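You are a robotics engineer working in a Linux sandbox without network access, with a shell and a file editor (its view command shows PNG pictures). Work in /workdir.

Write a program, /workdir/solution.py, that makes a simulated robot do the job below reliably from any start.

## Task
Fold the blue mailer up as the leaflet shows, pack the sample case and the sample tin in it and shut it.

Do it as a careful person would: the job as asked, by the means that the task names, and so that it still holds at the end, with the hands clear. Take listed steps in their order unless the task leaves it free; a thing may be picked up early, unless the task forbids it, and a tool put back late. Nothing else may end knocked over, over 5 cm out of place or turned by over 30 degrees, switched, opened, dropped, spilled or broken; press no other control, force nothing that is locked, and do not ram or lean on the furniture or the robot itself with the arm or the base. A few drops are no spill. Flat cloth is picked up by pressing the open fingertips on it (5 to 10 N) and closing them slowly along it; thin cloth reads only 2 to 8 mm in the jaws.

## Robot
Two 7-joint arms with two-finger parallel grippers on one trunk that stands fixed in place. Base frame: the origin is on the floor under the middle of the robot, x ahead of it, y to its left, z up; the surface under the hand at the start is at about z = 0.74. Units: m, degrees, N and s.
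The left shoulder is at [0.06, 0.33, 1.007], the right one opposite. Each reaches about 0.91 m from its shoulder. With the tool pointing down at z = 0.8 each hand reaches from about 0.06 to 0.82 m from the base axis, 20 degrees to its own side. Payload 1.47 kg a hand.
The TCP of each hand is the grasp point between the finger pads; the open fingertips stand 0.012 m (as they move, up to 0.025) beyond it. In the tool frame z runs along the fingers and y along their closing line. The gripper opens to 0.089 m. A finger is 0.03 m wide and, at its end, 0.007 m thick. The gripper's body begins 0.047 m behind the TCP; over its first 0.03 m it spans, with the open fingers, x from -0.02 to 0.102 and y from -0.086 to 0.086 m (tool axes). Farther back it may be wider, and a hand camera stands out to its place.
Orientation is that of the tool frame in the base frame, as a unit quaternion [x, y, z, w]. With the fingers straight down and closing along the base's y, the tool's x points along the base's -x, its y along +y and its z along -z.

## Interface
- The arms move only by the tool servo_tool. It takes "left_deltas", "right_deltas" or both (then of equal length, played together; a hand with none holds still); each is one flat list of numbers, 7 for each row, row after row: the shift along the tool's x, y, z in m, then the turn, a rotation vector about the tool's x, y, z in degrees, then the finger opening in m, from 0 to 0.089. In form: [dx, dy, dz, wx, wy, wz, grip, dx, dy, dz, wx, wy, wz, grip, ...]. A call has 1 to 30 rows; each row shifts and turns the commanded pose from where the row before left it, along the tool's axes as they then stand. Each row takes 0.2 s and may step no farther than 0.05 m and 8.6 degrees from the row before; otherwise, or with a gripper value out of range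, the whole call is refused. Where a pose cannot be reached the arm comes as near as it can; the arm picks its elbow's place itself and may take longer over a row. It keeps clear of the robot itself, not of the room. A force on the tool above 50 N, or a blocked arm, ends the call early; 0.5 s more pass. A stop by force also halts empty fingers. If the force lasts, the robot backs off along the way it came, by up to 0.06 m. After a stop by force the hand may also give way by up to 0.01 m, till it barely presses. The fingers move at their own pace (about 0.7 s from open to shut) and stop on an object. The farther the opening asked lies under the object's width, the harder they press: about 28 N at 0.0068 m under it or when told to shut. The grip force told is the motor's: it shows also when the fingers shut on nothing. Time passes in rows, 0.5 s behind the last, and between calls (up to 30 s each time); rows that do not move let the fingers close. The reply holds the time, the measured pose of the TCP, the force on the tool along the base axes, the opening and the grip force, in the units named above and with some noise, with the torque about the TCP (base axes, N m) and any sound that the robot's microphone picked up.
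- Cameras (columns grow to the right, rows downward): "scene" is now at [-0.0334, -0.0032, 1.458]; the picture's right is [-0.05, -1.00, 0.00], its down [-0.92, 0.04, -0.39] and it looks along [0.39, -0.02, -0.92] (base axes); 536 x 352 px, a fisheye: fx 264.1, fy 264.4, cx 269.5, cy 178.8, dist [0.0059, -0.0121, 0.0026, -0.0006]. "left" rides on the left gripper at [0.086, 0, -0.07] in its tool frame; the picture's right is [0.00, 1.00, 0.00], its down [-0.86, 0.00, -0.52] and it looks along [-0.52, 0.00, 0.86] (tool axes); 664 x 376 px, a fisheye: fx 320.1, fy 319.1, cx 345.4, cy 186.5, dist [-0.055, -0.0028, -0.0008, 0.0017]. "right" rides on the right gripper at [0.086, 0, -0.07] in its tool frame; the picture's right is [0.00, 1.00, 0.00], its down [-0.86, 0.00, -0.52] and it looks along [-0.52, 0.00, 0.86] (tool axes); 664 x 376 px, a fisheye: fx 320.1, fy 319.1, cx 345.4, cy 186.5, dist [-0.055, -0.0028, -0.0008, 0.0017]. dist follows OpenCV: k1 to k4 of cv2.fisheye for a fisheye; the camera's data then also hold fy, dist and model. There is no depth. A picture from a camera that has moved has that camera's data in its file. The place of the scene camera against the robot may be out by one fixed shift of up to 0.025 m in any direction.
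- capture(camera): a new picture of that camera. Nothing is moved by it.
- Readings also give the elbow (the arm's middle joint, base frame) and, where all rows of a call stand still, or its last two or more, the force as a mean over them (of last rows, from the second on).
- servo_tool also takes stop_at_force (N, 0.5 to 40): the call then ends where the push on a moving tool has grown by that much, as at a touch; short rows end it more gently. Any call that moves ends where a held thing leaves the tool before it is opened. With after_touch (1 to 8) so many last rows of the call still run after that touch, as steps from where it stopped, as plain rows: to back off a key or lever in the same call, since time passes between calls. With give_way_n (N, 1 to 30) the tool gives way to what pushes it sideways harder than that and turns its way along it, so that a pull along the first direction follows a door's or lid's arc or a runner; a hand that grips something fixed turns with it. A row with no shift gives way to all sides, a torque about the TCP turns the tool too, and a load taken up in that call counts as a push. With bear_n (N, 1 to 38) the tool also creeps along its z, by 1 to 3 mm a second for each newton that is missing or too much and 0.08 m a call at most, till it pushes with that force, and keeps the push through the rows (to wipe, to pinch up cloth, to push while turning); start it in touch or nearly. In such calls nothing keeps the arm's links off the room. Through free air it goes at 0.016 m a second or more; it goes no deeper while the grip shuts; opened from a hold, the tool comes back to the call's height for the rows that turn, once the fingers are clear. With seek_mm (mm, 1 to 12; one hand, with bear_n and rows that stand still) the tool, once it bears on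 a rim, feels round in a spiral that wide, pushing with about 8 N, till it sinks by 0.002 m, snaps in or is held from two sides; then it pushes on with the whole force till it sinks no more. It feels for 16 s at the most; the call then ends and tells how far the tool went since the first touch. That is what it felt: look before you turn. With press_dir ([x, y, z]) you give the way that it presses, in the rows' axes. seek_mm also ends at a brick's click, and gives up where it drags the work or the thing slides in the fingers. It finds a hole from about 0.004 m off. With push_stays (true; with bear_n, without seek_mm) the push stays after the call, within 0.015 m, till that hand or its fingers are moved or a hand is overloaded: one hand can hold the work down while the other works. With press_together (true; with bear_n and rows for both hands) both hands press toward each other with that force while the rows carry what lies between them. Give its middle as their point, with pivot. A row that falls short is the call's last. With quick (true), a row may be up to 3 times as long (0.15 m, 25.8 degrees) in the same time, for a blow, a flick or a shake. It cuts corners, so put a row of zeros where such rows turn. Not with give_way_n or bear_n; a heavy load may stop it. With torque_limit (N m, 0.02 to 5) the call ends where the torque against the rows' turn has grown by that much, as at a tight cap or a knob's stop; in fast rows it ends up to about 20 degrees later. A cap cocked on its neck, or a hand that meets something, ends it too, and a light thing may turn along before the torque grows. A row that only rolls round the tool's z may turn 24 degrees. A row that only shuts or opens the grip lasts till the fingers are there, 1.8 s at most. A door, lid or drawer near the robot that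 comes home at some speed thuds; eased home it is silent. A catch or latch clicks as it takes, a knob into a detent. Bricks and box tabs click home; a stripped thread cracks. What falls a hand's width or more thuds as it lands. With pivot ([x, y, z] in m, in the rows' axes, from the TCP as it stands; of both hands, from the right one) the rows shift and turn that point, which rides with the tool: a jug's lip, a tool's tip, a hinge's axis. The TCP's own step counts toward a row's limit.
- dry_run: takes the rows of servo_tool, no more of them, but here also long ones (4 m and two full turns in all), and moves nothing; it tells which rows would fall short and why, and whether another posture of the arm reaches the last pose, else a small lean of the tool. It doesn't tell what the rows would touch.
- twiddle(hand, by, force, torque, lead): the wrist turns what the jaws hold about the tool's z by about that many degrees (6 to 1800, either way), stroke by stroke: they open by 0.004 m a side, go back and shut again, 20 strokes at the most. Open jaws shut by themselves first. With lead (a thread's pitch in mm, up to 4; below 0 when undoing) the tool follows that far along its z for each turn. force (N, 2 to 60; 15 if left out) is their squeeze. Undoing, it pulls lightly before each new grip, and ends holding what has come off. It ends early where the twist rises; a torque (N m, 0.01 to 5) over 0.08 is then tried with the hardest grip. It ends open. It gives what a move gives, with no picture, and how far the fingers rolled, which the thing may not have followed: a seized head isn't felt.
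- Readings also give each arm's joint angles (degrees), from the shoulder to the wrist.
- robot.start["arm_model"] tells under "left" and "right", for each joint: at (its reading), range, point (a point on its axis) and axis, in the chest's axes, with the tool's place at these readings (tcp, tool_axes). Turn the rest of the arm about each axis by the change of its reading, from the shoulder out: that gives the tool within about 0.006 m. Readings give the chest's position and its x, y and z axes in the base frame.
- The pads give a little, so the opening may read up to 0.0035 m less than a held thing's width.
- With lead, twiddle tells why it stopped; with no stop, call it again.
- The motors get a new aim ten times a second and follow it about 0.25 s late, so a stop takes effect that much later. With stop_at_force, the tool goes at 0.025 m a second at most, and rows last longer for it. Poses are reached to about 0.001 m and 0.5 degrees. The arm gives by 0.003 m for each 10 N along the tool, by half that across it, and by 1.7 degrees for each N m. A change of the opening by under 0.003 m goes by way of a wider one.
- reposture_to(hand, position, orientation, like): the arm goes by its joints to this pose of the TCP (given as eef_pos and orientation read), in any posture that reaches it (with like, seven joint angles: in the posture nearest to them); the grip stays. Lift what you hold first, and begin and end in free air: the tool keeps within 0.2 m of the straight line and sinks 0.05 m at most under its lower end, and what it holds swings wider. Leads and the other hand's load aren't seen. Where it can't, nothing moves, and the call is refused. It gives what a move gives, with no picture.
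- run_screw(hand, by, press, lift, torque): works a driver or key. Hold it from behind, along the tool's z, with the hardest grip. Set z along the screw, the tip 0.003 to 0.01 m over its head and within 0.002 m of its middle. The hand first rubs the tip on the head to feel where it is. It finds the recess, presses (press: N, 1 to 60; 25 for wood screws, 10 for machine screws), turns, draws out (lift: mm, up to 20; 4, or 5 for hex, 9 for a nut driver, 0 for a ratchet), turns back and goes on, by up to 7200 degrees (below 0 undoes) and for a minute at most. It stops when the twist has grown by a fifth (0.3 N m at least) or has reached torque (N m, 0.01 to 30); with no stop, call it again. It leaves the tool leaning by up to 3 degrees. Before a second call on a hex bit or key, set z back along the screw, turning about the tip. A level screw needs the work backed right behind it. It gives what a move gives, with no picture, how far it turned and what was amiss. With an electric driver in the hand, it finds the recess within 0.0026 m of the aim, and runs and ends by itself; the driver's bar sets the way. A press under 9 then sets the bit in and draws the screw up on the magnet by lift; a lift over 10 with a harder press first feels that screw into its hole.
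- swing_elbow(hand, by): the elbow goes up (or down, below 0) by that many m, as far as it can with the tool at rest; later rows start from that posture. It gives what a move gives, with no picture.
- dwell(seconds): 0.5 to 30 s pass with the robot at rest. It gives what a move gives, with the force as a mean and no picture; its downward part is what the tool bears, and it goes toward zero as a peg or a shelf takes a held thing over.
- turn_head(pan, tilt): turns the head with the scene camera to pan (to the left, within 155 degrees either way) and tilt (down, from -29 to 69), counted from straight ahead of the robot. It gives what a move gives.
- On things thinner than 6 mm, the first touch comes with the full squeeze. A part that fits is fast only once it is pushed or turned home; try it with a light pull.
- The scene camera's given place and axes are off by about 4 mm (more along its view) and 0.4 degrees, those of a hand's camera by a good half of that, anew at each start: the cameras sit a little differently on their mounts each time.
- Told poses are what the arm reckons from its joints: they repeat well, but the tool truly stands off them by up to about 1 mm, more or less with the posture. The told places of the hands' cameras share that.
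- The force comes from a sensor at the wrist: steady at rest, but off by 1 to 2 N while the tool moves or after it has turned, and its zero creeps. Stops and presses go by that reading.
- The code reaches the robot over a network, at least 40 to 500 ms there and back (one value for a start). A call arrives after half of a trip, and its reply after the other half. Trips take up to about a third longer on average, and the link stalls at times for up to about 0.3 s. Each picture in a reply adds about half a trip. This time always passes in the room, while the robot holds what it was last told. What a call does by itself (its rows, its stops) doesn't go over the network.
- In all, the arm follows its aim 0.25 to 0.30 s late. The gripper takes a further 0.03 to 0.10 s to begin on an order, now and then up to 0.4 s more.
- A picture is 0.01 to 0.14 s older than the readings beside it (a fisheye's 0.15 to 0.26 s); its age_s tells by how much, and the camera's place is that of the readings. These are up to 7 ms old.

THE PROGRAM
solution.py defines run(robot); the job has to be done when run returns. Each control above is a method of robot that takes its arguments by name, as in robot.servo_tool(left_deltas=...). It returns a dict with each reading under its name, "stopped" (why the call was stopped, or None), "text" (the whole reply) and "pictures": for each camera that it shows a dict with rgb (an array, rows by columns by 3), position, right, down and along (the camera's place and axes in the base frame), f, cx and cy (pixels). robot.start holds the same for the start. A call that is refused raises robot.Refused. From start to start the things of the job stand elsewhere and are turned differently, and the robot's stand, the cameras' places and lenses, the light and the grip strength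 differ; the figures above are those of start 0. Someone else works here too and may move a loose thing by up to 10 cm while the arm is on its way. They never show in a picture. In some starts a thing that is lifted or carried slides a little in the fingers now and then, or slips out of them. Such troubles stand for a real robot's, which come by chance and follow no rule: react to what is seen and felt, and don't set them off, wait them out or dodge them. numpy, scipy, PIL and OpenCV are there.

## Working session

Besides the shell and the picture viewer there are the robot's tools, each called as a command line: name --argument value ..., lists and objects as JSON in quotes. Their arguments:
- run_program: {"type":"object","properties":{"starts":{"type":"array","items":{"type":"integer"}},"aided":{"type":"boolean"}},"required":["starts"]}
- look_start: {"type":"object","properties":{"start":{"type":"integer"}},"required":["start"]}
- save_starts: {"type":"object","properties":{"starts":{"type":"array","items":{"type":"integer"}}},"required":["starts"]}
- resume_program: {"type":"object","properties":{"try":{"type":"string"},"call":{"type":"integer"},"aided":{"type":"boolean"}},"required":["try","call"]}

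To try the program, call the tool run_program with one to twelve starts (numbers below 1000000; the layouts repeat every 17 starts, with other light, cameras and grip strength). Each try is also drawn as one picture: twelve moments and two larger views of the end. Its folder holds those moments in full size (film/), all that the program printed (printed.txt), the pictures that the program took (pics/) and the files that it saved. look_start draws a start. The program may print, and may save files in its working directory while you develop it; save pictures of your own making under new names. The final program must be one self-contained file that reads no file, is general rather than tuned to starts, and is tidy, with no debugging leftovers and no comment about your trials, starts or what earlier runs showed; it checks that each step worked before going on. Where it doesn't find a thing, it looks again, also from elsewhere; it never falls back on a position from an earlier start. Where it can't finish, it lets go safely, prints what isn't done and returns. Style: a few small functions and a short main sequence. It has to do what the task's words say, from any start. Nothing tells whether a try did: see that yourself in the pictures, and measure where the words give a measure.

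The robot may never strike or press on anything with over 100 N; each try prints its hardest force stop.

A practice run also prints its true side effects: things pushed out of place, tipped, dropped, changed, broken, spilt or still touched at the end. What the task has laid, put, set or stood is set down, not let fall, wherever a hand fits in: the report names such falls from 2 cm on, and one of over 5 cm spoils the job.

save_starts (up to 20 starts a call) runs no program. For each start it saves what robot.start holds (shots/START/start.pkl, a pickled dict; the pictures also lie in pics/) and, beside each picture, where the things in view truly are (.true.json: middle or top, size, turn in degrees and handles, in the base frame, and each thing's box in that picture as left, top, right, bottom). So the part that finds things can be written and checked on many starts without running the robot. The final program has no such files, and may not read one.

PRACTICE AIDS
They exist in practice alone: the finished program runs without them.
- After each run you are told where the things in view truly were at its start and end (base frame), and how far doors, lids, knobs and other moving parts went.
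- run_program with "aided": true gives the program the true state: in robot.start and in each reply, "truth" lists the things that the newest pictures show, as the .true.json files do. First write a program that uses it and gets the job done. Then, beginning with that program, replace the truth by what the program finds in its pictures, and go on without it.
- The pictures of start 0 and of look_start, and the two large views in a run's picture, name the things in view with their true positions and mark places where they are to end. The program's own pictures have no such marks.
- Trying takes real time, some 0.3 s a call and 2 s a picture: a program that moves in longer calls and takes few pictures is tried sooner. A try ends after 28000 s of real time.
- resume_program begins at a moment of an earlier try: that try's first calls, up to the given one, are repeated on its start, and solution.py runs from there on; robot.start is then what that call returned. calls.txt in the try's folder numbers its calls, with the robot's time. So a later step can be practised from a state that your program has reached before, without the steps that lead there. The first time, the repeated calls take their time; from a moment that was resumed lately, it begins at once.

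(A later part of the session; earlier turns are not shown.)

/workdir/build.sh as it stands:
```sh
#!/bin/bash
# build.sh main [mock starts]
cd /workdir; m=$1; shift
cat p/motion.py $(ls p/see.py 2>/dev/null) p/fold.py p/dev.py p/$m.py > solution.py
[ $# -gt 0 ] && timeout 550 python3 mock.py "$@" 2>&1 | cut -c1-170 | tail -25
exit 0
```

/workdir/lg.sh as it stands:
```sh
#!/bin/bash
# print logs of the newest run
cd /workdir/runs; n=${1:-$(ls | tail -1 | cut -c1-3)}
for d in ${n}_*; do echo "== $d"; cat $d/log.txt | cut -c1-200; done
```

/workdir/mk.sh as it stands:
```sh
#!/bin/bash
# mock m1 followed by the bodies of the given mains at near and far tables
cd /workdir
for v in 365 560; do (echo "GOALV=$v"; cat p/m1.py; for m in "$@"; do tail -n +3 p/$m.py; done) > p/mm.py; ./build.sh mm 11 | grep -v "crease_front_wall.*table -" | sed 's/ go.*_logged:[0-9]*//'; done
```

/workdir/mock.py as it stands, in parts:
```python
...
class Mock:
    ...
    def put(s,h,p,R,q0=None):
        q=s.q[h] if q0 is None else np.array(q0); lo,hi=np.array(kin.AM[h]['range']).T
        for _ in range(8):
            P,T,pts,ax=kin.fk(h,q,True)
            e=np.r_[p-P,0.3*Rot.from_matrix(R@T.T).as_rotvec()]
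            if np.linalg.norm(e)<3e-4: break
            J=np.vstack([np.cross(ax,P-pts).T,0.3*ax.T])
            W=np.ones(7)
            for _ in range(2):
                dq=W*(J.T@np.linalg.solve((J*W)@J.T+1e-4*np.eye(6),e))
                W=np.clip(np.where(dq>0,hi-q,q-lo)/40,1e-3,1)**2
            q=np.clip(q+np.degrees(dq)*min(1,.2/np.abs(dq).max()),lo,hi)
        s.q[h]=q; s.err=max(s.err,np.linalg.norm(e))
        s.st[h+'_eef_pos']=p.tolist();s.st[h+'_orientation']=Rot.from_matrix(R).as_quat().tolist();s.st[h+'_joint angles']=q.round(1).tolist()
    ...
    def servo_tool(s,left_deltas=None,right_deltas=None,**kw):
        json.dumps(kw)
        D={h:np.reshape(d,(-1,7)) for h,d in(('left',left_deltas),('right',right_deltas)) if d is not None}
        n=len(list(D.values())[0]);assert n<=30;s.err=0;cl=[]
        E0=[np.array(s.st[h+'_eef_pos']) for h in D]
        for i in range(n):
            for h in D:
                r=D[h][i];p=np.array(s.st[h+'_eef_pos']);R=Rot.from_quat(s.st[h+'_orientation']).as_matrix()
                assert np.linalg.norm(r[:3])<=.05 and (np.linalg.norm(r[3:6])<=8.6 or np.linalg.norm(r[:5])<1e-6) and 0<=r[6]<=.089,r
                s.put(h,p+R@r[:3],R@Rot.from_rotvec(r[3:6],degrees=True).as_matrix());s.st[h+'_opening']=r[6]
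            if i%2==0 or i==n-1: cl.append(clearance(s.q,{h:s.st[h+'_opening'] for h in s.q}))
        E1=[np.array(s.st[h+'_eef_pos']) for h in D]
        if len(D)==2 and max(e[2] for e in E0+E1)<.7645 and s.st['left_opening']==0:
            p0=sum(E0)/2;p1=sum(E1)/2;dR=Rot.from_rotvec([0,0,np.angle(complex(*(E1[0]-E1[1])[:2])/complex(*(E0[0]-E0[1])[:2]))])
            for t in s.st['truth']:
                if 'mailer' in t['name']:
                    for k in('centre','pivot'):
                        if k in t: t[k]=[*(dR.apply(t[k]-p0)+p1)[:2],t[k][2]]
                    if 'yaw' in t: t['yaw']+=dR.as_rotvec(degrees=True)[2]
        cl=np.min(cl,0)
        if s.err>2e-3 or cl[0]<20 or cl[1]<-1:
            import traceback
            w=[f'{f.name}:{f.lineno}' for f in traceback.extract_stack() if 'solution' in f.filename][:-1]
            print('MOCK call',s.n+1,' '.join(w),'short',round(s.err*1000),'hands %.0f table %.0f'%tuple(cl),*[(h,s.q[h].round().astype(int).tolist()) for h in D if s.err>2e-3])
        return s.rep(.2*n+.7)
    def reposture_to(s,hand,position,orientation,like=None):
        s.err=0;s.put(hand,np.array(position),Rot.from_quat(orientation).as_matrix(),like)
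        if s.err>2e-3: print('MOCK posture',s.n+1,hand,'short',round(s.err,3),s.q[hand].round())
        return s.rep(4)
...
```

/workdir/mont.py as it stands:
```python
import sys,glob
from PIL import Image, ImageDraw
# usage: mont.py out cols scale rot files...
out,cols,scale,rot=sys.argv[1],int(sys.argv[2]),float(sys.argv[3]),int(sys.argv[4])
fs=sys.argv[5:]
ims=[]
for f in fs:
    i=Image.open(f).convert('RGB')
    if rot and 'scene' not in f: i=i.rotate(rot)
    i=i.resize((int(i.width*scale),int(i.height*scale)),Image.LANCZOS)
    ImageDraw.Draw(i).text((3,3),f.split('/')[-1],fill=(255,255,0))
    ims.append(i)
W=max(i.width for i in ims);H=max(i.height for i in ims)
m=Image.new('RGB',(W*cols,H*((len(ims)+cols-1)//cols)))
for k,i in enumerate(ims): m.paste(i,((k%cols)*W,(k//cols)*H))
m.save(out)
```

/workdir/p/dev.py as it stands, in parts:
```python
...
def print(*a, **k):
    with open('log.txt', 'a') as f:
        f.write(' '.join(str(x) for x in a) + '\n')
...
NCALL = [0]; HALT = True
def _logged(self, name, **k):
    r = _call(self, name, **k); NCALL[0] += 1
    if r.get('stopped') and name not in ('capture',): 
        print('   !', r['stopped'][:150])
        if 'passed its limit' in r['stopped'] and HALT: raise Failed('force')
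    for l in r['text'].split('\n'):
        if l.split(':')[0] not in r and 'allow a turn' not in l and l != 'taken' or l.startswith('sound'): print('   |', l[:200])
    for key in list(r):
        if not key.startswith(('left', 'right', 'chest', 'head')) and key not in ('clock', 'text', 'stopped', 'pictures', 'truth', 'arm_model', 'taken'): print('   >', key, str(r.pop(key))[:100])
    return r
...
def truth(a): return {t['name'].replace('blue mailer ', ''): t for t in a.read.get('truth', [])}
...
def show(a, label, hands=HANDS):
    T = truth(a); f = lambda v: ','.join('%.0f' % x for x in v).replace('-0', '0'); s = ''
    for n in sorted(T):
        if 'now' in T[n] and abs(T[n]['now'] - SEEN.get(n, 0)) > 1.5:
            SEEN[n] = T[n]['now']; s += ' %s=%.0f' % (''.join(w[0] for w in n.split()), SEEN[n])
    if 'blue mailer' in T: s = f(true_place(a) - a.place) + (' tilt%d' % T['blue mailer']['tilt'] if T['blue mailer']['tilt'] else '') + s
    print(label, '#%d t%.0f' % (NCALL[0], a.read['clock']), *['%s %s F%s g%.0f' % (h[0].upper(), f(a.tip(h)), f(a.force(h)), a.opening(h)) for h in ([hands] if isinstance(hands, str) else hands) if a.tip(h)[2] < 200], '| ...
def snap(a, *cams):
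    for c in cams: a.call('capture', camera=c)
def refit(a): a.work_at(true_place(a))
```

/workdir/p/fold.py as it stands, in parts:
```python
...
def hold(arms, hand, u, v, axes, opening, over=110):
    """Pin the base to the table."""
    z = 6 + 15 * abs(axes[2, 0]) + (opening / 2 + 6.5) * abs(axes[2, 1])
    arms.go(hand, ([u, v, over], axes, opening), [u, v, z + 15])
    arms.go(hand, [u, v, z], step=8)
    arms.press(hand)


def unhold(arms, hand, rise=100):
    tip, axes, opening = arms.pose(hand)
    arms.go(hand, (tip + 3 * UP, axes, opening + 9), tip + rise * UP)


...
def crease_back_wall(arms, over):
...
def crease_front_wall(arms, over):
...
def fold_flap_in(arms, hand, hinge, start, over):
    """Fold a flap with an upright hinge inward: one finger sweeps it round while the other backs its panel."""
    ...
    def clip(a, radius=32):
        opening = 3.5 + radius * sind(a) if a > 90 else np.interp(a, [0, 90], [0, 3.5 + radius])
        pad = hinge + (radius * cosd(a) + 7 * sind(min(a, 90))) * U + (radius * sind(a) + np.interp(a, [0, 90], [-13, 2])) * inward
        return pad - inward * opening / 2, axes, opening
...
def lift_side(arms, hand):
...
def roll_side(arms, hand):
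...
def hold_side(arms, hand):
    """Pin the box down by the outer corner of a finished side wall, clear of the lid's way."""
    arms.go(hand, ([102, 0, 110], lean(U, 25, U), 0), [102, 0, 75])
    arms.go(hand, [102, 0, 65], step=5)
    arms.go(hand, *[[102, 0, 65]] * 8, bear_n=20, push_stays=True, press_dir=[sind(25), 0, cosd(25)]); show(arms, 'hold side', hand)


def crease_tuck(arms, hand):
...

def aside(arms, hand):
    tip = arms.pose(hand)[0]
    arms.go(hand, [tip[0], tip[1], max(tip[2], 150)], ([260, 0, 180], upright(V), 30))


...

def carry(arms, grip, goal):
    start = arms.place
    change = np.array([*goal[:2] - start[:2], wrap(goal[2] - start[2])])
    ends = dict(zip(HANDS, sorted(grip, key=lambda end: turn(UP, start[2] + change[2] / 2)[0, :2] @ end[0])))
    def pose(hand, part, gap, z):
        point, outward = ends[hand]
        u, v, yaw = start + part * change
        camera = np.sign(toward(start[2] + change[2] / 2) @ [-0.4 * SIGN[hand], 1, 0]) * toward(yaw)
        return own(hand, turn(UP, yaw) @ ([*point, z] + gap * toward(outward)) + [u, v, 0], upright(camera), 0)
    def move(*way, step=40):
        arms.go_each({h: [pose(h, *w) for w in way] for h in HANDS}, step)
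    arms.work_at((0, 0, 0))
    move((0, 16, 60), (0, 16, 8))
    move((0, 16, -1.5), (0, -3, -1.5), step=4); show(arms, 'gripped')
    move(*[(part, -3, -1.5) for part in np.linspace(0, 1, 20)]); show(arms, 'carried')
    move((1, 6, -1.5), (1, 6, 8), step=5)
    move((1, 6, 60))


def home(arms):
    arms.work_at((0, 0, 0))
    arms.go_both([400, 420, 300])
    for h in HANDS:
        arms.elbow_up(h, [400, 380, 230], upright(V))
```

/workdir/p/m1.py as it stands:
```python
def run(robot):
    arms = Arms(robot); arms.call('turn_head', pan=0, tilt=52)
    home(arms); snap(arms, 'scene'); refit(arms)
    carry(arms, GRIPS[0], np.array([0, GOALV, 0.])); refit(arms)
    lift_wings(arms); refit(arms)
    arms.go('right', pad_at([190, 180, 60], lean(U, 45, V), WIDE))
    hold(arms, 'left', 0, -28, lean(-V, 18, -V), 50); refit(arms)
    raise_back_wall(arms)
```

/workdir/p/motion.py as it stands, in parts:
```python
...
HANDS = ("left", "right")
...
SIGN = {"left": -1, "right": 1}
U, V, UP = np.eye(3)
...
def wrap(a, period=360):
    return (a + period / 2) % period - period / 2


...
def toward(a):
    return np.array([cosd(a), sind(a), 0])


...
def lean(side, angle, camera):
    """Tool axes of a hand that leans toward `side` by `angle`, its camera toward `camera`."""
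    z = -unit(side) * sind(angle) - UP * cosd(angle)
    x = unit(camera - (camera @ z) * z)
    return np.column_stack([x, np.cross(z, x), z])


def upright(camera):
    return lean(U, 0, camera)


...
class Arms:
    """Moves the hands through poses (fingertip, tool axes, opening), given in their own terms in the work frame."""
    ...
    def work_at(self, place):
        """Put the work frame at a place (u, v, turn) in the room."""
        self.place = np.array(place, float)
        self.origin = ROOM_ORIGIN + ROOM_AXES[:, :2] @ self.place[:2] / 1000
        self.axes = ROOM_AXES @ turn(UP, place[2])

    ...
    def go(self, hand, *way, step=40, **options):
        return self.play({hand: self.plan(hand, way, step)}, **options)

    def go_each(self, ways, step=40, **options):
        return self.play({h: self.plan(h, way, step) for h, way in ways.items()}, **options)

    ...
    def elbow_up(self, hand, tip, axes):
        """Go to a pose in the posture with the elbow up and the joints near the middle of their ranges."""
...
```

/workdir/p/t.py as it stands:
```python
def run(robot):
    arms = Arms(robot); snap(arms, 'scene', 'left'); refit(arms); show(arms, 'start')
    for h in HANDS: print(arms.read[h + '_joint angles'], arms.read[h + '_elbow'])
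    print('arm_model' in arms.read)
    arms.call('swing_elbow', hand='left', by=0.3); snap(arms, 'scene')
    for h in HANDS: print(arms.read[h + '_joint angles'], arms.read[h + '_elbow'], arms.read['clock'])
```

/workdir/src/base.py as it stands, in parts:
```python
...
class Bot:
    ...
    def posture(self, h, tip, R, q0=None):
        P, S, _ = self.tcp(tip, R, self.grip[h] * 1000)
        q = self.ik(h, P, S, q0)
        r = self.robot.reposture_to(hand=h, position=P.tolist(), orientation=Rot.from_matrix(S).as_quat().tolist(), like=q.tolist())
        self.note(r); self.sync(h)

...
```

resume_program --try "024_start11" --call 67 --aided true

```text
start 11: the program ran to its end; ended at 213 s after 4 calls; force stops 1, the hardest at 53 N; side effects: sample mailer is still touched; sample mailer left front ear is still touched; picture: runs/025_start11/film.png
truly, at the start (base frame, m): blue mailer middle [0.451, -0.105, 0.741], turned -95.0 degrees; sample case middle [0.595, -0.343, 0.749], turned 97.0 degrees; blue mailer inside top [0.455, -0.105, 0.743], turned -95.0 degrees; sample tin middle [0.409, 0.274, 0.749], turned -132.0 degrees; blue mailer left inner wall middle [0.467, 0.088, 0.741], turned to 0.0 degrees (shut 90.0, open 0.0); blue mailer left wall top middle [0.464, 0.054, 0.741], turned to 0.0 degrees (shut 90.0, open 0.0); blue mailer left outer wall middle [0.461, 0.02, 0.741], turned to -0.0 degrees (shut 90.0, open 0.0); blue mailer right outer wall middle [0.441, -0.23, 0.741], turned to -0.0 degrees (shut 90.0, open 0.0); blue mailer right front ear middle [0.358, -0.211, 0.741], turned to -0.0 degrees (shut 90.0, open 0.0); blue mailer left front ear middle [0.377, 0.015, 0.741], turned to -0.0 degrees (shut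 90.0, open 0.0); blue mailer right wall top middle [0.438, -0.264, 0.741], turned to 0.0 degrees (shut 90.0, open 0.0); blue mailer right inner wall middle [0.435, -0.298, 0.741], turned to 0.0 degrees (shut 90.0, open 0.0); blue mailer left back ear middle [0.544, 0.001, 0.741], turned to 0.0 degrees (shut 90.0, open 0.0); blue mailer right back ear middle [0.526, -0.225, 0.741], turned to 0.0 degrees (shut 90.0, open 0.0); blue mailer front wall middle [0.366, -0.098, 0.741], turned to 0.0 degrees (shut 90.0, open 0.0); blue mailer back wall middle [0.537, -0.112, 0.741], turned to -0.0 degrees (shut 90.0, open 0.0)
truly, at the end (base frame, m): blue mailer middle [0.407, 0.002, 0.741], turned -89.0 degrees; sample case middle [0.595, -0.343, 0.749], turned 97.0 degrees; blue mailer inside top [0.411, 0.002, 0.743], turned -89.0 degrees; sample tin middle [0.409, 0.274, 0.749], turned -132.0 degrees; blue mailer left front ear middle [0.339, 0.113, 0.771], turned to -25.8 degrees (shut 90.0, open 0.0); blue mailer right back ear middle [0.44, -0.093, 0.772], turned to 76.4 degrees (shut 90.0, open 0.0); blue mailer right front ear middle [0.375, -0.091, 0.773], turned to 83.2 degrees (shut 90.0, open 0.0); blue mailer right outer wall middle [0.409, -0.123, 0.742], turned to 0.0 degrees (shut 90.0, open 0.0); blue mailer back wall middle [0.462, 0.003, 0.773], turned to 88.9 degrees (shut 90.0, open 0.0); blue mailer front wall middle [0.351, 0.002, 0.773], turned to 85.2 degrees (shut 90.0, open 0.0); blue mailer left outer wall middle [0.406, 0.127, 0.742], turned to 0.1 degrees (shut 90.0, open 0.0); blue mailer left wall top middle [0.406, 0.162, 0.742], turned to -0.0 degrees (shut 90.0, open 0.0); blue mailer right wall top middle [0.409, -0.158, 0.742], turned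 to 0.1 degrees (shut 90.0, open 0.0); blue mailer left inner wall middle [0.405, 0.196, 0.742], turned to -0.0 degrees (shut 90.0, open 0.0); blue mailer right lid wing middle [0.489, -0.101, 0.851], turned to 18.6 degrees (shut 90.0, open 0.0); blue mailer right inner wall middle [0.409, -0.192, 0.742], turned to 0.0 degrees (shut 90.0, open 0.0)
truly, parts that move: blue mailer left inner wall turns from 90 (shut) to 0 (open) degrees: 0 at the start, 0 to 0 on the way, -0 at the end; blue mailer left wall top turns from 90 (shut) to 0 (open) degrees: 0 at the start, 0 to 0 on the way, -0 at the end; blue mailer left outer wall turns from 90 (shut) to 0 (open) degrees: -0 at the start, -0 to 0.9 on the way, 0.1 at the end; blue mailer right outer wall turns from 90 (shut) to 0 (open) degrees: -0 at the start, -0 to 0.7 on the way, 0 at the end; blue mailer right front ear turns from 90 (shut) to 0 (open) degrees: -0 at the start, -62 to 150.2 on the way, 83.2 at the end; blue mailer left front ear turns from 90 (shut) to 0 (open) degrees: -0 at the start, -62 to 0.1 on the way, -25.8 at the end; blue mailer right wall top turns from 90 (shut) to 0 (open) degrees: 0 at the start, 0 to 0.1 on the way, 0.1 at the end; blue mailer right inner wall turns from 90 (shut) to 0 (open) degrees: 0 at the start, 0 to 0 on the way, 0 at the end
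```

```bash
cd /workdir && ./lg.sh; python3 mont.py v/a.png 2 1 0 $(ls runs/025_start11/pics/*.png | head -2)
```

```text
== 025_start11
   > stops so far 1, the hardest at 53 N
   > stopped in row 12 (left hand) the force on the tool passed its limit at 53 N (the readings are from after the stop); the commanded
start #2 t211 L 119,-91,8 F0,-1,0 g1 R 66,2,3 F0,-1,3 g20 | 0,0,0 bw=89 fw=85 lfe=-26 rbe=76 rfe=83 rlw=19
[-60.7, 33.9, 54.1, 159.4, 80.8, 39.7, -172.9] [0.1902, 0.4739, 1.2331]
[66.9, 17.3, -28.4, 135.5, 17.1, 29.6, -155.6] [0.1352, -0.219, 1.2731]
True
   > stops so far 1, the hardest at 53 N
[-38.8, 24.5, 34.6, 158.1, 84.7, 53.5, -174.1] [0.2042, 0.4081, 1.256] 212.9
[66.8, 17.4, -28.3, 135.5, 17.3, 29.5, -155.8] [0.1352, -0.219, 1.2731] 212.9
```

View /workdir/v/a.png

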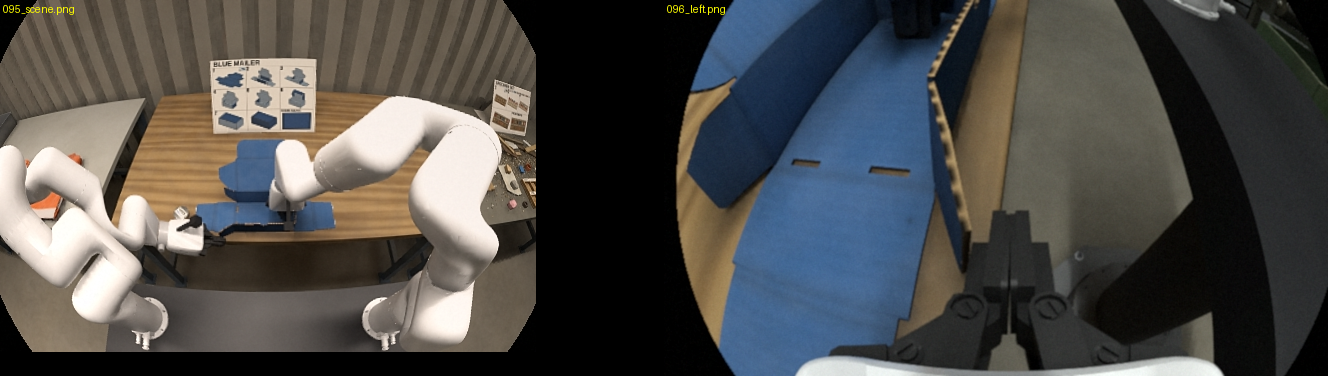

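```bash
cd /workdir
python3 - <<'E'
s=open('mock.py').read()
s=s.replace("W=np.clip(np.where(dq>0,hi-q,q-lo)/40,1e-3,1)**2","W=np.clip(np.where(dq>0,hi-q,q-lo)/3,1e-3,1)**2")
s=s.replace("s.q[h]=q; s.err","s.q[h]=q; s.margin=min(s.margin,np.minimum(hi-q,q-lo).min()); s.err")
s=s.replace("assert n<=30;s.err=0","assert n<=30;s.margin=99;s.err=0").replace("        s.err=0;s.put(hand","        s.margin=99;s.err=0;s.put(hand")
s=s.replace("if s.err>2e-3 or cl[0]<20 or cl[1]<-1:","if s.err>2e-3 or cl[0]<14 or cl[1]<-1 or s.margin<12:").replace("for h in D if s.err>2e-3]","for h in D if s.err>2e-3 or s.margin<12]")
open('mock.py','w').write(s)
s=open('p/dev.py').read()
s=s.replace("    for key in list(r):","""    for h in HANDS:
        q = np.array(r[h + '_joint angles'])
        if h + '_deltas' in k and np.minimum(q - [-175, -116, -175, -3, -175, -95, -175], [175, 118, 175, 181, 175, 178, 175] - q).min() < 10: print('   JOINTS', NCALL[0], h, q.round())
    for key in list(r):""").replace("'chest', 'head')","'chest', 'head', 'stop')")
open('p/dev.py','w').write(s)
s=open('p/fold.py').read()
s=s.replace("def carry(","FLAP_ENDS = (((230.5, 0), 0), ((-230.5, 0), 180))\n\n\ndef carry(").replace("move((0, 16, 60), (0, 16, 8))","move((0, 16, 60), (0, 16, 8))")
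open('p/fold.py','w').write(s)
E
cat > p/s2.py <<'E'
def run(robot):
    arms = Arms(robot); snap(arms, 'scene'); refit(arms); show(arms, 'start')
    crease_back_wall(arms, 157)
    unhold(arms, 'left', 15); refit(arms)
    hold(arms, 'left', 45, 27, lean(-V, 8, -V), 50, 20); refit(arms)
    crease_front_wall(arms, 153)
E
cat > p/s3.py <<'E'
def run(robot):
    arms = Arms(robot); snap(arms, 'scene'); refit(arms); show(arms, 'start')
    unhold(arms, 'left'); aside(arms, 'left'); aside(arms, 'right'); refit(arms)
    carry(arms, FLAP_ENDS, np.array([0, max(520, arms.place[1]), 0.])); refit(arms)
    aside(arms, 'left')
    hold(arms, 'left', 62, 0, upright(-V), 20, 130); refit(arms)
    for v in (-54, 54): fold_flap_in(arms, 'right', np.array([90, v, 24]), 60, 157); refit(arms)
    aside(arms, 'right'); unhold(arms, 'left'); aside(arms, 'left'); snap(arms, 'scene'); refit(arms); show(arms, 'RESUME')
    hold(arms, 'right', 55, 0, upright(-V), 20, 130); refit(arms)
    for v in (-54, 54): fold_flap_in(arms, 'left', np.array([90, v, 24]), 60, 157); refit(arms)
    lift_side(arms, 'left')
    aside(arms, 'left'); unhold(arms, 'right'); aside(arms, 'right'); snap(arms, 'scene'); refit(arms); show(arms, 'RESUME')
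E
cat > p/s4.py <<'E'
def run(robot):
    arms = Arms(robot); snap(arms, 'scene'); refit(arms); show(arms, 'start')
    hold(arms, 'left', 62, 0, upright(-V), 20, 150); refit(arms)
    lift_side(arms, 'right'); refit(arms)
    roll_side(arms, 'right')
    aside(arms, 'right'); unhold(arms, 'left', 150); aside(arms, 'left'); snap(arms, 'scene'); refit(arms); show(arms, 'RESUME')
    hold_side(arms, 'right'); refit(arms)
    roll_side(arms, 'left'); aside(arms, 'left'); snap(arms, 'scene'); refit(arms); show(arms, 'RESUME')
E
cat > p/s5.py <<'E'
def run(robot):
    arms = Arms(robot); snap(arms, 'scene'); refit(arms); show(arms, 'start')
    fold_flap_in(arms, 'left', np.array([82.2, 54, 125]), 80, 158)
    aside(arms, 'left'); unhold(arms, 'right'); aside(arms, 'right'); snap(arms, 'scene'); refit(arms); show(arms, 'RESUME')
    hold_side(arms, 'left'); refit(arms)
    fold_flap_in(arms, 'right', np.array([82.2, 54, 125]), 80, 158); snap(arms, 'scene'); refit(arms); show(arms, 'RESUME')
    crease_tuck(arms, 'right'); snap(arms, 'scene'); refit(arms); show(arms, 'RESUME')
E
./mk.sh s2 s3 s4 s5
```

```text
MOCK call 3 run:457 home:406 short 0 hands 462 table 303 ('left', [-20, -22, 8, 125, 3, 77, 166]) ('right', [-5, -22, -5, 124
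MOCK call 37 run:466 crease_front_wall:302 short 0 hands 18 table 16 ('right', [13, -56, -10, 178, 26, 57, -7])
MOCK call 40 run:467 aside:372 short 0 hands 356 table 152 ('right', [5, -30, 7, 148, 4, 62, 9])
MOCK call 50 run:471 fold_flap_in:313 short 0 hands 148 table 10 ('right', [0, 25, -2, 141, 84, 70, -166])
MOCK call 51 run:471 fold_flap_in:315 short 0 hands 126 table 10 ('right', [0, 31, -2, 129, 81, 71, -160])
MOCK call 69 run:474 fold_flap_in:313 short 0 hands 143 table 10 ('left', [-29, 28, 28, 142, 77, 57, -164])
MOCK call 70 run:474 fold_flap_in:315 short 0 hands 119 table 10 ('left', [-27, 34, 26, 130, 72, 58, -157])
MOCK call 107 run:479 roll_side:341 short 0 hands 10 table 16
mock ok 11 159 calls 477 s
MOCK call 3 run:457 home:406 short 0 hands 462 table 303 ('left', [-20, -22, 8, 125, 3, 77, 166]) ('right', [-5, -22, -5, 124
MOCK call 35 run:466 crease_front_wall:299 short 0 hands 18 table 16 ('right', [61, 27, -30, 129, -24, 6, 149])
MOCK call 37 run:466 crease_front_wall:302 short 0 hands 18 table 16 ('right', [91, -62, -84, 141, -43, 51, 38])
MOCK call 50 run:471 fold_flap_in:313 short 0 hands 148 table 10 ('right', [91, -108, -114, 136, -61, 42, -68])
MOCK call 51 run:471 fold_flap_in:315 short 0 hands 126 table 10 ('right', [100, -111, -107, 124, -56, 46, -70])
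MOCK call 52 run:471 fold_flap_in:315 short 0 hands 97 table 10 ('right', [105, -112, -106, 121, -57, 44, -68])
MOCK call 53 run:471 fold_flap_in:315 short 0 hands 76 table 10 ('right', [108, -111, -108, 123, -60, 40, -65])
MOCK call 55 run:471 fold_flap_in:317 short 0 hands 81 table 10 ('right', [97, -110, -103, 121, -51, 53, -73])
MOCK call 56 run:471 fold_flap_in:313 short 0 hands 148 table 10 ('right', [131, -111, -91, 83, -44, 57, -80])
MOCK call 57 run:471 fold_flap_in:315 short 0 hands 126 table 10 ('right', [117, -112, -97, 101, -49, 52, -75])
MOCK call 58 run:471 fold_flap_in:315 short 0 hands 97 table 10 ('right', [118, -112, -99, 104, -51, 48, -73])
MOCK call 59 run:471 fold_flap_in:315 short 0 hands 76 table 10 ('right', [123, -112, -98, 102, -51, 46, -72])
MOCK call 61 run:471 fold_flap_in:317 short 0 hands 81 table 10 ('right', [111, -110, -96, 104, -47, 57, -76])
MOCK call 62 run:472 aside:372 short 0 hands 165 table 16 ('right', [118, -37, -95, 109, -39, 72, 36])
MOCK call 107 run:479 roll_side:341 short 0 hands 10 table 16 ('right', [163, -35, -132, 119, -68, 34, 79])
MOCK call 152 run:487 crease_tuck:362 short 0 hands 212 table 68 ('right', [168, -31, -135, 77, -21, 81, 122])
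MOCK call 153 run:487 crease_tuck:362 short 7 hands 90 table 68 ('right', [171, -68, -95, 65, -68, 95, 146])
MOCK call 154 run:487 crease_tuck:363 short 0 hands 94 table 68 ('right', [172, -67, -94, 63, -68, 96, 146])
MOCK call 155 run:487 crease_tuck:364 short 0 hands 54 table 68 ('right', [155, -82, -94, 102, -131, 76, 175])
MOCK call 157 run:487 crease_tuck:366 short 0 hands 54 table 68 ('right', [164, -80, -82, 81, -100, 91, 154])
MOCK call 158 run:487 crease_tuck:367 short 0 hands 88 table 68 ('right', [164, -75, -77, 81, -95, 97, 155])
mock ok 11 159 calls 477 s
```

```bash
cd /workdir && python3 - <<'E'
s=open('p/fold.py').read()
a=s.index('def aside');b=s.index('GRIPS =')
s=s[:a]+'''def aside(arms, *hands):
    """Take hands up and out of the way, and set their arms to an easy posture."""
    place = arms.place
    arms.work_at((0, 0, 0))
    rest = ([370, 440, 240], upright(V), 30)
    arms.go_each({h: [np.maximum(arms.pose(h)[0], [-999, 0, 150]), rest] for h in hands})
    for h in hands:
        arms.elbow_up(h, *rest[:2])
    arms.work_at(place)


'''+s[b:]
open('p/fold.py','w').write(s)
for f in('s3','s4','s5'):
    s=open(f'p/{f}.py').read()
    s=s.replace("24]), 60,","24]), 50,").replace("max(520","max(530")
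    open(f'p/{f}.py','w').write(s)
E
./mk.sh s2 s3 s4 s5
```

```text
MOCK call 3 run:463 home:412 short 0 hands 462 table 303 ('left', [-20, -22, 8, 125, 3, 77, 166]) ('right', [-5, -22, -5, 124
MOCK call 37 run:472 crease_front_wall:302 short 0 hands 18 table 16 ('right', [13, -56, -10, 178, 26, 57, -7])
MOCK call 41 run:473 aside:375 short 0 hands 523 table 152 ('right', [3, -18, -8, 129, -3, 69, -4])
MOCK call 53 run:477 fold_flap_in:313 short 0 hands 143 table 10 ('right', [-8, 27, 7, 138, 81, 66, -163])
MOCK call 74 run:480 fold_flap_in:313 short 0 hands 137 table 10 ('left', [10, 28, -11, 138, 85, 74, -164])
MOCK call 75 run:480 fold_flap_in:315 short 0 hands 119 table 10 ('left', [9, 33, -11, 127, 83, 76, -159])
MOCK call 114 run:485 roll_side:341 short 0 hands 10 table 16
MOCK call 167 run:493 crease_tuck:364 short 0 hands 54 table 68 ('right', [71, 42, -49, 110, -33, -1, 165])
MOCK call 169 run:493 crease_tuck:366 short 0 hands 54 table 68 ('right', [38, 28, -9, 94, -9, 41, 127])
mock ok 11 171 calls 526 s
MOCK call 3 run:463 home:412 short 0 hands 462 table 303 ('left', [-20, -22, 8, 125, 3, 77, 166]) ('right', [-5, -22, -5, 124
MOCK call 35 run:472 crease_front_wall:299 short 0 hands 18 table 16 ('right', [61, 27, -30, 129, -24, 6, 149])
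MOCK call 37 run:472 crease_front_wall:302 short 0 hands 18 table 16 ('right', [91, -62, -84, 141, -43, 51, 38])
MOCK call 114 run:485 roll_side:341 short 0 hands 10 table 16
mock ok 11 171 calls 526 s
```

```bash
cd /workdir && (cat p/s3.py; tail -n +3 p/s4.py) > p/t.py; ./build.sh t
```

```text
(no output)
```

resume_program --try "024_start11" --call 42 --aided true

```text
start 11: the program crashed; ended at 153 s after 7 calls; force stops 1, the hardest at 50 N; side effects: fines tin is still touched; picture: runs/026_start11/film.png
truly, at the start (base frame, m): blue mailer middle [0.451, -0.105, 0.741], turned -95.0 degrees; sample case middle [0.595, -0.343, 0.749], turned 97.0 degrees; blue mailer inside top [0.455, -0.105, 0.743], turned -95.0 degrees; sample tin middle [0.409, 0.274, 0.749], turned -132.0 degrees; blue mailer left inner wall middle [0.467, 0.088, 0.741], turned to 0.0 degrees (shut 90.0, open 0.0); blue mailer left wall top middle [0.464, 0.054, 0.741], turned to 0.0 degrees (shut 90.0, open 0.0); blue mailer left outer wall middle [0.461, 0.02, 0.741], turned to -0.0 degrees (shut 90.0, open 0.0); blue mailer right outer wall middle [0.441, -0.23, 0.741], turned to -0.0 degrees (shut 90.0, open 0.0); blue mailer right front ear middle [0.358, -0.211, 0.741], turned to -0.0 degrees (shut 90.0, open 0.0); blue mailer left front ear middle [0.377, 0.015, 0.741], turned to -0.0 degrees (shut 90.0, open 0.0); blue mailer right wall top middle [0.438, -0.264, 0.741], turned to 0.0 degrees (shut 90.0, open 0.0); blue mailer right inner wall middle [0.435, -0.298, 0.741], turned to 0.0 degrees (shut 90.0, open 0.0); blue mailer left back ear middle [0.544, 0.001, 0.741], turned to 0.0 degrees (shut 90.0, open 0.0); blue mailer right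 back ear middle [0.526, -0.225, 0.741], turned to 0.0 degrees (shut 90.0, open 0.0); blue mailer front wall middle [0.366, -0.098, 0.741], turned to 0.0 degrees (shut 90.0, open 0.0); blue mailer back wall middle [0.537, -0.112, 0.741], turned to -0.0 degrees (shut 90.0, open 0.0)
truly, at the end (base frame, m): blue mailer middle [0.406, -0.002, 0.741], turned -90.0 degrees; sample case middle [0.595, -0.343, 0.749], turned 97.0 degrees; blue mailer inside top [0.41, -0.002, 0.743], turned -90.0 degrees; sample tin middle [0.412, 0.274, 0.749], turned -131.0 degrees; blue mailer right inner wall middle [0.408, -0.196, 0.742], turned to -0.0 degrees (shut 90.0, open 0.0); blue mailer left inner wall middle [0.405, 0.192, 0.742], turned to -0.0 degrees (shut 90.0, open 0.0); blue mailer right wall top middle [0.407, -0.162, 0.742], turned to -0.0 degrees (shut 90.0, open 0.0); blue mailer left wall top middle [0.405, 0.158, 0.742], turned to 0.0 degrees (shut 90.0, open 0.0); blue mailer right outer wall middle [0.407, -0.127, 0.742], turned to 0.0 degrees (shut 90.0, open 0.0); blue mailer left outer wall middle [0.406, 0.123, 0.742], turned to 0.0 degrees (shut 90.0, open 0.0); blue mailer right back ear middle [0.474, -0.112, 0.771], turned to -29.3 degrees (shut 90.0, open 0.0); blue mailer left front ear middle [0.34, 0.107, 0.772], turned to -33.8 degrees (shut 90.0, open 0.0); blue mailer right front ear middle [0.341, -0.112, 0.772], turned to -33.8 degrees (shut 90.0, open 0.0); blue mailer left back ear middle [0.475, 0.107, 0.771], turned to -37.0 degrees (shut 90.0, open 0.0); blue mailer left lid wing middle [0.488, 0.103, 0.85], turned to 14.8 degrees (shut 90.0, open 0.0); blue mailer right lid wing middle [0.488, -0.106, 0.851], turned to 18.7 degrees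 (shut 90.0, open 0.0)
truly, parts that move: blue mailer left inner wall turns from 90 (shut) to 0 (open) degrees: 0 at the start, 0 to 0 on the way, -0 at the end; blue mailer left wall top turns from 90 (shut) to 0 (open) degrees: 0 at the start, 0 to 0 on the way, 0 at the end; blue mailer left outer wall turns from 90 (shut) to 0 (open) degrees: -0 at the start, -0 to 0.9 on the way, 0 at the end; blue mailer right outer wall turns from 90 (shut) to 0 (open) degrees: -0 at the start, -0 to 0.7 on the way, 0 at the end; blue mailer right front ear turns from 90 (shut) to 0 (open) degrees: -0 at the start, -62 to 0.1 on the way, -33.8 at the end; blue mailer left front ear turns from 90 (shut) to 0 (open) degrees: -0 at the start, -62 to 0.1 on the way, -33.8 at the end; blue mailer right wall top turns from 90 (shut) to 0 (open) degrees: 0 at the start, 0 to 0 on the way, -0 at the end; blue mailer right inner wall turns from 90 (shut) to 0 (open) degrees: 0 at the start, 0 to 0 on the way, -0 at the end
Traceback (most recent call last):
  File "solution.py", line 463, in run
    carry(arms, FLAP_ENDS, np.array([0, max(530, arms.place[1]), 0.])); refit(arms)
    ~~~~~^^^^^^^^^^^^^^^^^^^^^^^^^^^^^^^^^^^^^^^^^^^^^^^^^^^^^^^^^^^^^
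  File "solution.py", line 403, in carry
    move((0, 16, 60), (0, 16, 8))
    ~~~~^^^^^^^^^^^^^^^^^^^^^^^^^
  File "solution.py", line 401, in move
    arms.go_each({h: [pose(h, *w) for w in way] for h in HANDS}, step)
    ~~~~~~~~~~~~^^^^^^^^^^^^^^^^^^^^^^^^^^^^^^^^^^^^^^^^^^^^^^^^^^^^^^
  File "solution.py", line 193, in go_each
    return self.play({h: self.plan(h, way, step) for h, way in ways.items()}, **options)
           ~~~~~~~~~^^^^^^^^^^^^^^^^^^^^^^^^^^^^^^^^^^^^^^^^^^^^^^^^^^^^^^^^^^^^^^^^^^^^
  File "solution.py", line 176, in play
    stopped = self.call("servo_tool", **rows, **options)["stopped"]
              ~~~~~~~~~^^^^^^^^^^^^^^^^^^^^^^^^^^^^^^^^^
  File "solution.py", line 429, in _logged
    if 'passed its limit' in r['stopped'] and HALT: raise Failed('force')
                                                    ^^^^^^^^^^^^^^^^^^^^^
<run_path>.Failed: force
```

```bash
cd /workdir && ./lg.sh | sed 's/ L [^R|]*R/ R/'
```

```text
== 026_start11
start #1 t135 R 197,-117,120 F0,-1,0 g0 | 0,0,0 bw=89 fw=93 lbe=-37 lfe=-34 llw=15 l=-35 rbe=-29 rfe=-34
   ! stopped in row 16 (left hand): the force on the tool passed its limit at 50 N (the readings are from after the stop); the commanded pose is now the me
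```

```bash
cd /workdir && cat >> p/fold.py <<'E'


ITEMS = {"case": ("right", 45), "tin": ("left", 52)}


def shift_item(arms, name, at, camera, to, to_camera):
    hand, width = ITEMS[name]
    arms.go(hand, ([*at, 130], upright(toward(camera)), width + 26), [*at, 30])
    arms.go(hand, [*at, 4], step=8)
    arms.go(hand, *[([*at, 4], upright(toward(camera)), width - 8)] * 5); show(arms, 'grasp', hand)
    arms.go(hand, [*at, 110], ([*to, 110], upright(toward(to_camera)), width - 8), [*to, 20], step=20)
    arms.go(hand, [*to, -2], step=2, stop_at_force=4); show(arms, 'down', hand)
    tip, axes, _ = arms.pose(hand)
    arms.go(hand, *[(tip, axes, width + 6)] * 3, tip + 140 * UP, step=20); show(arms, 'put', hand)
E
cat >> p/dev.py <<'E'
def true_item(a, name):
    hand = ITEMS[name][0]; t = truth(a)['sample ' + name]
    p = a.axes.T @ (np.array(t['centre']) - a.origin) * 1000 * [SIGN[hand], 1, 1]
    return p[:2], (90 + wrap(t['yaw'] - a.place[2], 180) if name == 'case' else 90)
E
python3 - <<'E'
s=open('/workdir/p/s3.py').read()
s=s.replace("aside(arms, 'left'); aside(arms, 'right'); refit(arms)\n","aside(arms, *HANDS); snap(arms, 'scene'); refit(arms)\n    for n, (p, c) in [(n, true_item(arms, n)) for n in ITEMS]: shift_item(arms, n, p, c, (470, 0), 90)\n",1)
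open('/workdir/p/s3.py','w').write(s)
E
(cat p/s3.py; tail -n +3 p/s4.py) > p/t.py; ./build.sh t
```

```text
(no output)
```

resume_program --try "024_start11" --call 42 --aided true

```text
start 11: the program crashed; ended at 460 s after 115 calls; force stops 1, the hardest at 50 N; side effects: sample mailer left roll is still touched; picture: runs/027_start11/film.png
truly, at the start (base frame, m): blue mailer middle [0.451, -0.105, 0.741], turned -95.0 degrees; sample case middle [0.595, -0.343, 0.749], turned 97.0 degrees; blue mailer inside top [0.455, -0.105, 0.743], turned -95.0 degrees; sample tin middle [0.409, 0.274, 0.749], turned -132.0 degrees; blue mailer left inner wall middle [0.467, 0.088, 0.741], turned to 0.0 degrees (shut 90.0, open 0.0); blue mailer left wall top middle [0.464, 0.054, 0.741], turned to 0.0 degrees (shut 90.0, open 0.0); blue mailer left outer wall middle [0.461, 0.02, 0.741], turned to -0.0 degrees (shut 90.0, open 0.0); blue mailer right outer wall middle [0.441, -0.23, 0.741], turned to -0.0 degrees (shut 90.0, open 0.0); blue mailer right front ear middle [0.358, -0.211, 0.741], turned to -0.0 degrees (shut 90.0, open 0.0); blue mailer left front ear middle [0.377, 0.015, 0.741], turned to -0.0 degrees (shut 90.0, open 0.0); blue mailer right wall top middle [0.438, -0.264, 0.741], turned to 0.0 degrees (shut 90.0, open 0.0); blue mailer right inner wall middle [0.435, -0.298, 0.741], turned to 0.0 degrees (shut 90.0, open 0.0); blue mailer left back ear middle [0.544, 0.001, 0.741], turned to 0.0 degrees (shut 90.0, open 0.0); blue mailer right back ear middle [0.526, -0.225, 0.741], turned to 0.0 degrees (shut 90.0, open 0.0); blue mailer front wall middle [0.366, -0.098, 0.741], turned to 0.0 degrees (shut 90.0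, open 0.0); blue mailer back wall middle [0.537, -0.112, 0.741], turned to -0.0 degrees (shut 90.0, open 0.0)
truly, at the end (base frame, m): blue mailer middle [0.523, 0.008, 0.741], turned -92.0 degrees; sample case middle [0.408, -0.473, 0.749], turned 180.0 degrees; blue mailer inside top [0.527, 0.007, 0.743], turned -92.0 degrees; sample tin middle [0.403, 0.468, 0.749], turned -133.0 degrees; blue mailer right wall top middle [0.52, -0.083, 0.804], turned to 92.7 degrees (shut 90.0, open 0.0); blue mailer left inner wall middle [0.526, 0.094, 0.773], turned to 85.4 degrees (shut 90.0, open 0.0); blue mailer left outer wall middle [0.526, 0.101, 0.773], turned to 89.6 degrees (shut 90.0, open 0.0); blue mailer right outer wall middle [0.52, -0.086, 0.773], turned to 89.6 degrees (shut 90.0, open 0.0); blue mailer left back ear middle [0.557, 0.097, 0.772], turned to 89.5 degrees (shut 90.0, open 0.0); blue mailer left front ear middle [0.495, 0.099, 0.772], turned to 89.5 degrees (shut 90.0, open 0.0); blue mailer right back ear middle [0.551, -0.084, 0.772], turned to 89.5 degrees (shut 90.0, open 0.0); blue mailer right front ear middle [0.489, -0.082, 0.772], turned to 89.5 degrees (shut 90.0, open 0.0); blue mailer right lid wing middle [0.601, -0.099, 0.851], turned to 18.4 degrees (shut 90.0, open 0.0); blue mailer back wall middle [0.578, 0.006, 0.773], turned to 88.1 degrees (shut 90.0, open 0.0); blue mailer front wall middle [0.468, 0.009, 0.773], turned to 88.2 degrees (shut 90.0, open 0.0); blue mailer lid middle [0.611, 0.005, 0.846], turned to -35.0 degrees (shut 90.0, open 0.0)
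truly, parts that move: blue mailer left inner wall turns from 90 (shut) to 0 (open) degrees: 0 at the start, 0 to 109.8 on the way, 85.4 at the end; blue mailer left wall top turns from 90 (shut) to 0 (open) degrees: 0 at the start, 0 to 1.2 on the way, 0.5 at the end; blue mailer left outer wall turns from 90 (shut) to 0 (open) degrees: -0 at the start, -0 to 90.3 on the way, 89.6 at the end; blue mailer right outer wall turns from 90 (shut) to 0 (open) degrees: -0 at the start, -0.1 to 90.4 on the way, 89.6 at the end; blue mailer right front ear turns from 90 (shut) to 0 (open) degrees: -0 at the start, -33.8 to 153.8 on the way, 89.5 at the end; blue mailer left front ear turns from 90 (shut) to 0 (open) degrees: -0 at the start, -33.8 to 152.4 on the way, 89.5 at the end; blue mailer right wall top turns from 90 (shut) to 0 (open) degrees: 0 at the start, 0 to 99 on the way, 92.7 at the end; blue mailer right inner wall turns from 90 (shut) to 0 (open) degrees: 0 at the start, 0 to 110.6 on the way, 86.7 at the end
Traceback (most recent call last):
  File "solution.py", line 496, in run
    roll_side(arms, 'left'); aside(arms, 'left'); snap(arms, 'scene'); refit(arms); show(arms, 'RESUME')
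    ~~~~~~~~~^^^^^^^^^^^^^^
  File "solution.py", line 347, in roll_side
    arms.go(hand, *[[88, 10, 74]] * 20, bear_n=28, press_dir=(axes.T @ -UP).tolist()); show(arms, 'pressed', hand)
    ~~~~~~~^^^^^^^^^^^^^^^^^^^^^^^^^^^^^^^^^^^^^^^^^^^^^^^^^^^^^^^^^^^^^^^^^^^^^^^^^^
  File "solution.py", line 190, in go
    return self.play({hand: self.plan(hand, way, step)}, **options)
           ~~~~~~~~~^^^^^^^^^^^^^^^^^^^^^^^^^^^^^^^^^^^^^^^^^^^^^^^
  File "solution.py", line 176, in play
    stopped = self.call("servo_tool", **rows, **options)["stopped"]
              ~~~~~~~~~^^^^^^^^^^^^^^^^^^^^^^^^^^^^^^^^^
  File "solution.py", line 443, in _logged
    if 'passed its limit' in r['stopped'] and HALT: raise Failed('force')
                                                    ^^^^^^^^^^^^^^^^^^^^^
<run_path>.Failed: force
```

```bash
cd /workdir && ./lg.sh | sed 's/ L [^R|]*R/ R/'
```

```text
== 027_start11
start #1 t135 R 197,-117,120 F0,-1,0 g0 | 0,0,0 bw=89 fw=93 lfe=-34 l=-35 rbe=-29 rfe=-34 rlw=19
grasp #9 t153 R 343,187,4 F0,0,-1 g45 | 0,0,0 lbe=-37 llw=15
   ! stopped in row 12 (right hand): the force on the tool changed by as much as was asked; the commanded pose now lies on the row's line, as far along as 
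down #12 t163 R 471,0,1 F0,0,0 g45 | 0,0,0
put #13 t166 R 470,-1,140 F0,0,-1 g51 | 0,0,0
grasp #16 t171 L 276,5,5 F0,-1,0 g51 | 0,0,0
   ! stopped in row 12 (left hand): the force on the tool changed by as much as was asked; the commanded pose now lies on the row's line, as far along as t
down #19 t180 L 470,0,2 F0,0,0 g51 | 0,0,0
put #20 t183 L 471,0,141 F0,0,0 g58 | 0,0,0
gripped #22 t189 R 241,408,0 F27,1,8 g0 | 2,406,0
carried #23 t194 R 239,528,0 F18,-5,9 g0 | 0,529,0
clip #32 t219 R 120,-52,23 F1,0,0 g14 | 0,0,0 bw=85 fw=94 rfe=32
clip #33 t221 R 94,-40,24 F2,0,0 g36 | 0,0,0 fw=92 rfe=94
clip #34 t223 R 67,-49,24 F1,0,0 g16 | 0,0,0 fw=87 rfe=154
held #35 t229 R 67,-49,24 F0,0,1 g16 | 0,0,0
flap #36 t231 R 166,-39,44 F0,0,0 g35 | 0,0,0 rfe=90
clip #38 t236 R 120,50,23 F1,1,-1 g13 | 0,0,0 bw=92 rbe=36
clip #39 t239 R 94,37,23 F1,1,0 g35 | 0,0,0 rbe=96
clip #40 t241 R 68,47,23 F3,2,0 g16 | 0,0,0 bw=90 rbe=153
held #41 t247 R 68,47,23 F2,2,0 g16 | 0,0,0
flap #42 t249 R 167,36,43 F0,1,0 g35 | 1,-3,-2 rbe=90
RESUME #48 t263 | 0,0,0
clip #53 t281 L 122,-50,24 F1,-2,0 g13 | 0,0,0 fw=92 lfe=34
clip #54 t284 L 96,-37,24 F1,0,0 g36 | 0,0,0 lfe=92
clip #55 t286 L 69,-46,24 F1,0,0 g16 | 0,1,0 fw=90 lfe=152
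held #56 t292 L 69,-46,24 F1,-1,0 g16 | 0,1,0
flap #57 t294 L 168,-38,45 F0,-1,0 g36 | 0,1,0 lfe=89
clip #59 t299 L 122,51,23 F0,0,-1 g13 | 0,0,0 lbe=33
clip #60 t302 L 95,38,23 F1,0,0 g35 | 0,0,0 lbe=94
clip #61 t304 L 69,48,24 F2,0,-1 g16 | 0,0,0 lbe=153
held #62 t310 L 69,49,23 F0,0,0 g16 | 0,0,0
flap #63 t312 L 167,39,43 F0,0,-1 g34 | 0,0,0 lbe=89
edge #65 t321 L 188,3,2 F7,-2,6 g72 | 0,0,0
arc #66 t325 L 161,2,54 F5,-1,5 g71 | 0,0,0 liw=46
released #67 t328 L 204,2,35 F0,-1,0 g89 | 0,0,0 liw=19
up #69 t334 L 53,2,141 F1,0,0 g89 | 0,0,0 liw=34 low=78
released #71 t340 L 200,1,141 F0,0,0 g89 | 0,0,0 liw=20
RESUME #77 t353 | 0,0,0 low=40 rfe=82
edge #83 t369 R 188,0,3 F9,1,5 g72 | 0,0,0 bw=88 lbe=85 lfe=85 low=38
arc #84 t373 R 159,-1,55 F6,-2,6 g71 | 0,0,0 riw=49 rwt=11
released #85 t376 R 203,-1,37 F0,0,0 g88 | 0,0,0 riw=20 rwt=0
up #87 t382 R 52,-2,142 F1,0,1 g89 | 0,0,0 fw=88 lfe=84 riw=36 row=78 rwt=8
released #89 t388 R 199,-2,142 F0,1,0 g88 | 0,0,0 riw=21 rwt=1
start #91 t392 R 164,-2,70 F1,0,0 g0 | 0,0,0 rfe=88 row=42
roll #92 t398 R 75,-2,27 F0,1,1 g40 | 0,0,0 rfe=90 riw=44 row=90 rwt=99
pinch #93 t400 R 88,-2,29 F0,-1,4 g15 | 0,0,0 riw=99 rwt=73
pinch #94 t404 R 91,-2,29 F1,-1,6 g9 | 0,0,0 riw=111 rwt=69
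open #95 t406 R 90,-3,90 F0,0,0 g30 | 0,0,0 riw=105 rwt=74
   > heard click, click
pressed #97 t412 R 86,9,70 F6,-8,27 g0 | 0,0,0 riw=86 rwt=94
side #98 t413 R 90,9,83 F0,0,0 g0 | 0,0,0
RESUME #104 t428 | 0,0,0 lbe=82 lfe=82 low=33
hold side #107 t435 R 100,1,61 F4,-7,20 g0 | 0,0,0
start #109 t440 L 165,0,70 F1,-1,0 g0 | 0,0,0 lfe=84 low=43
roll #110 t446 L 75,0,26 F2,0,1 g41 | 0,1,0 lbe=90 lfe=90 liw=44 low=90
pinch #111 t448 L 88,1,28 F-1,0,4 g16 | 0,1,0 liw=94
pinch #112 t452 L 92,1,28 F3,2,4 g9 | -1,2,0 liw=110
open #113 t454 L 90,0,90 F0,0,0 g30 | -1,2,0 liw=104
   ! stopped in row 18 (left hand): the force on the tool passed its limit at 50 N (the readings are from after the stop); the commanded pose is now the me
```

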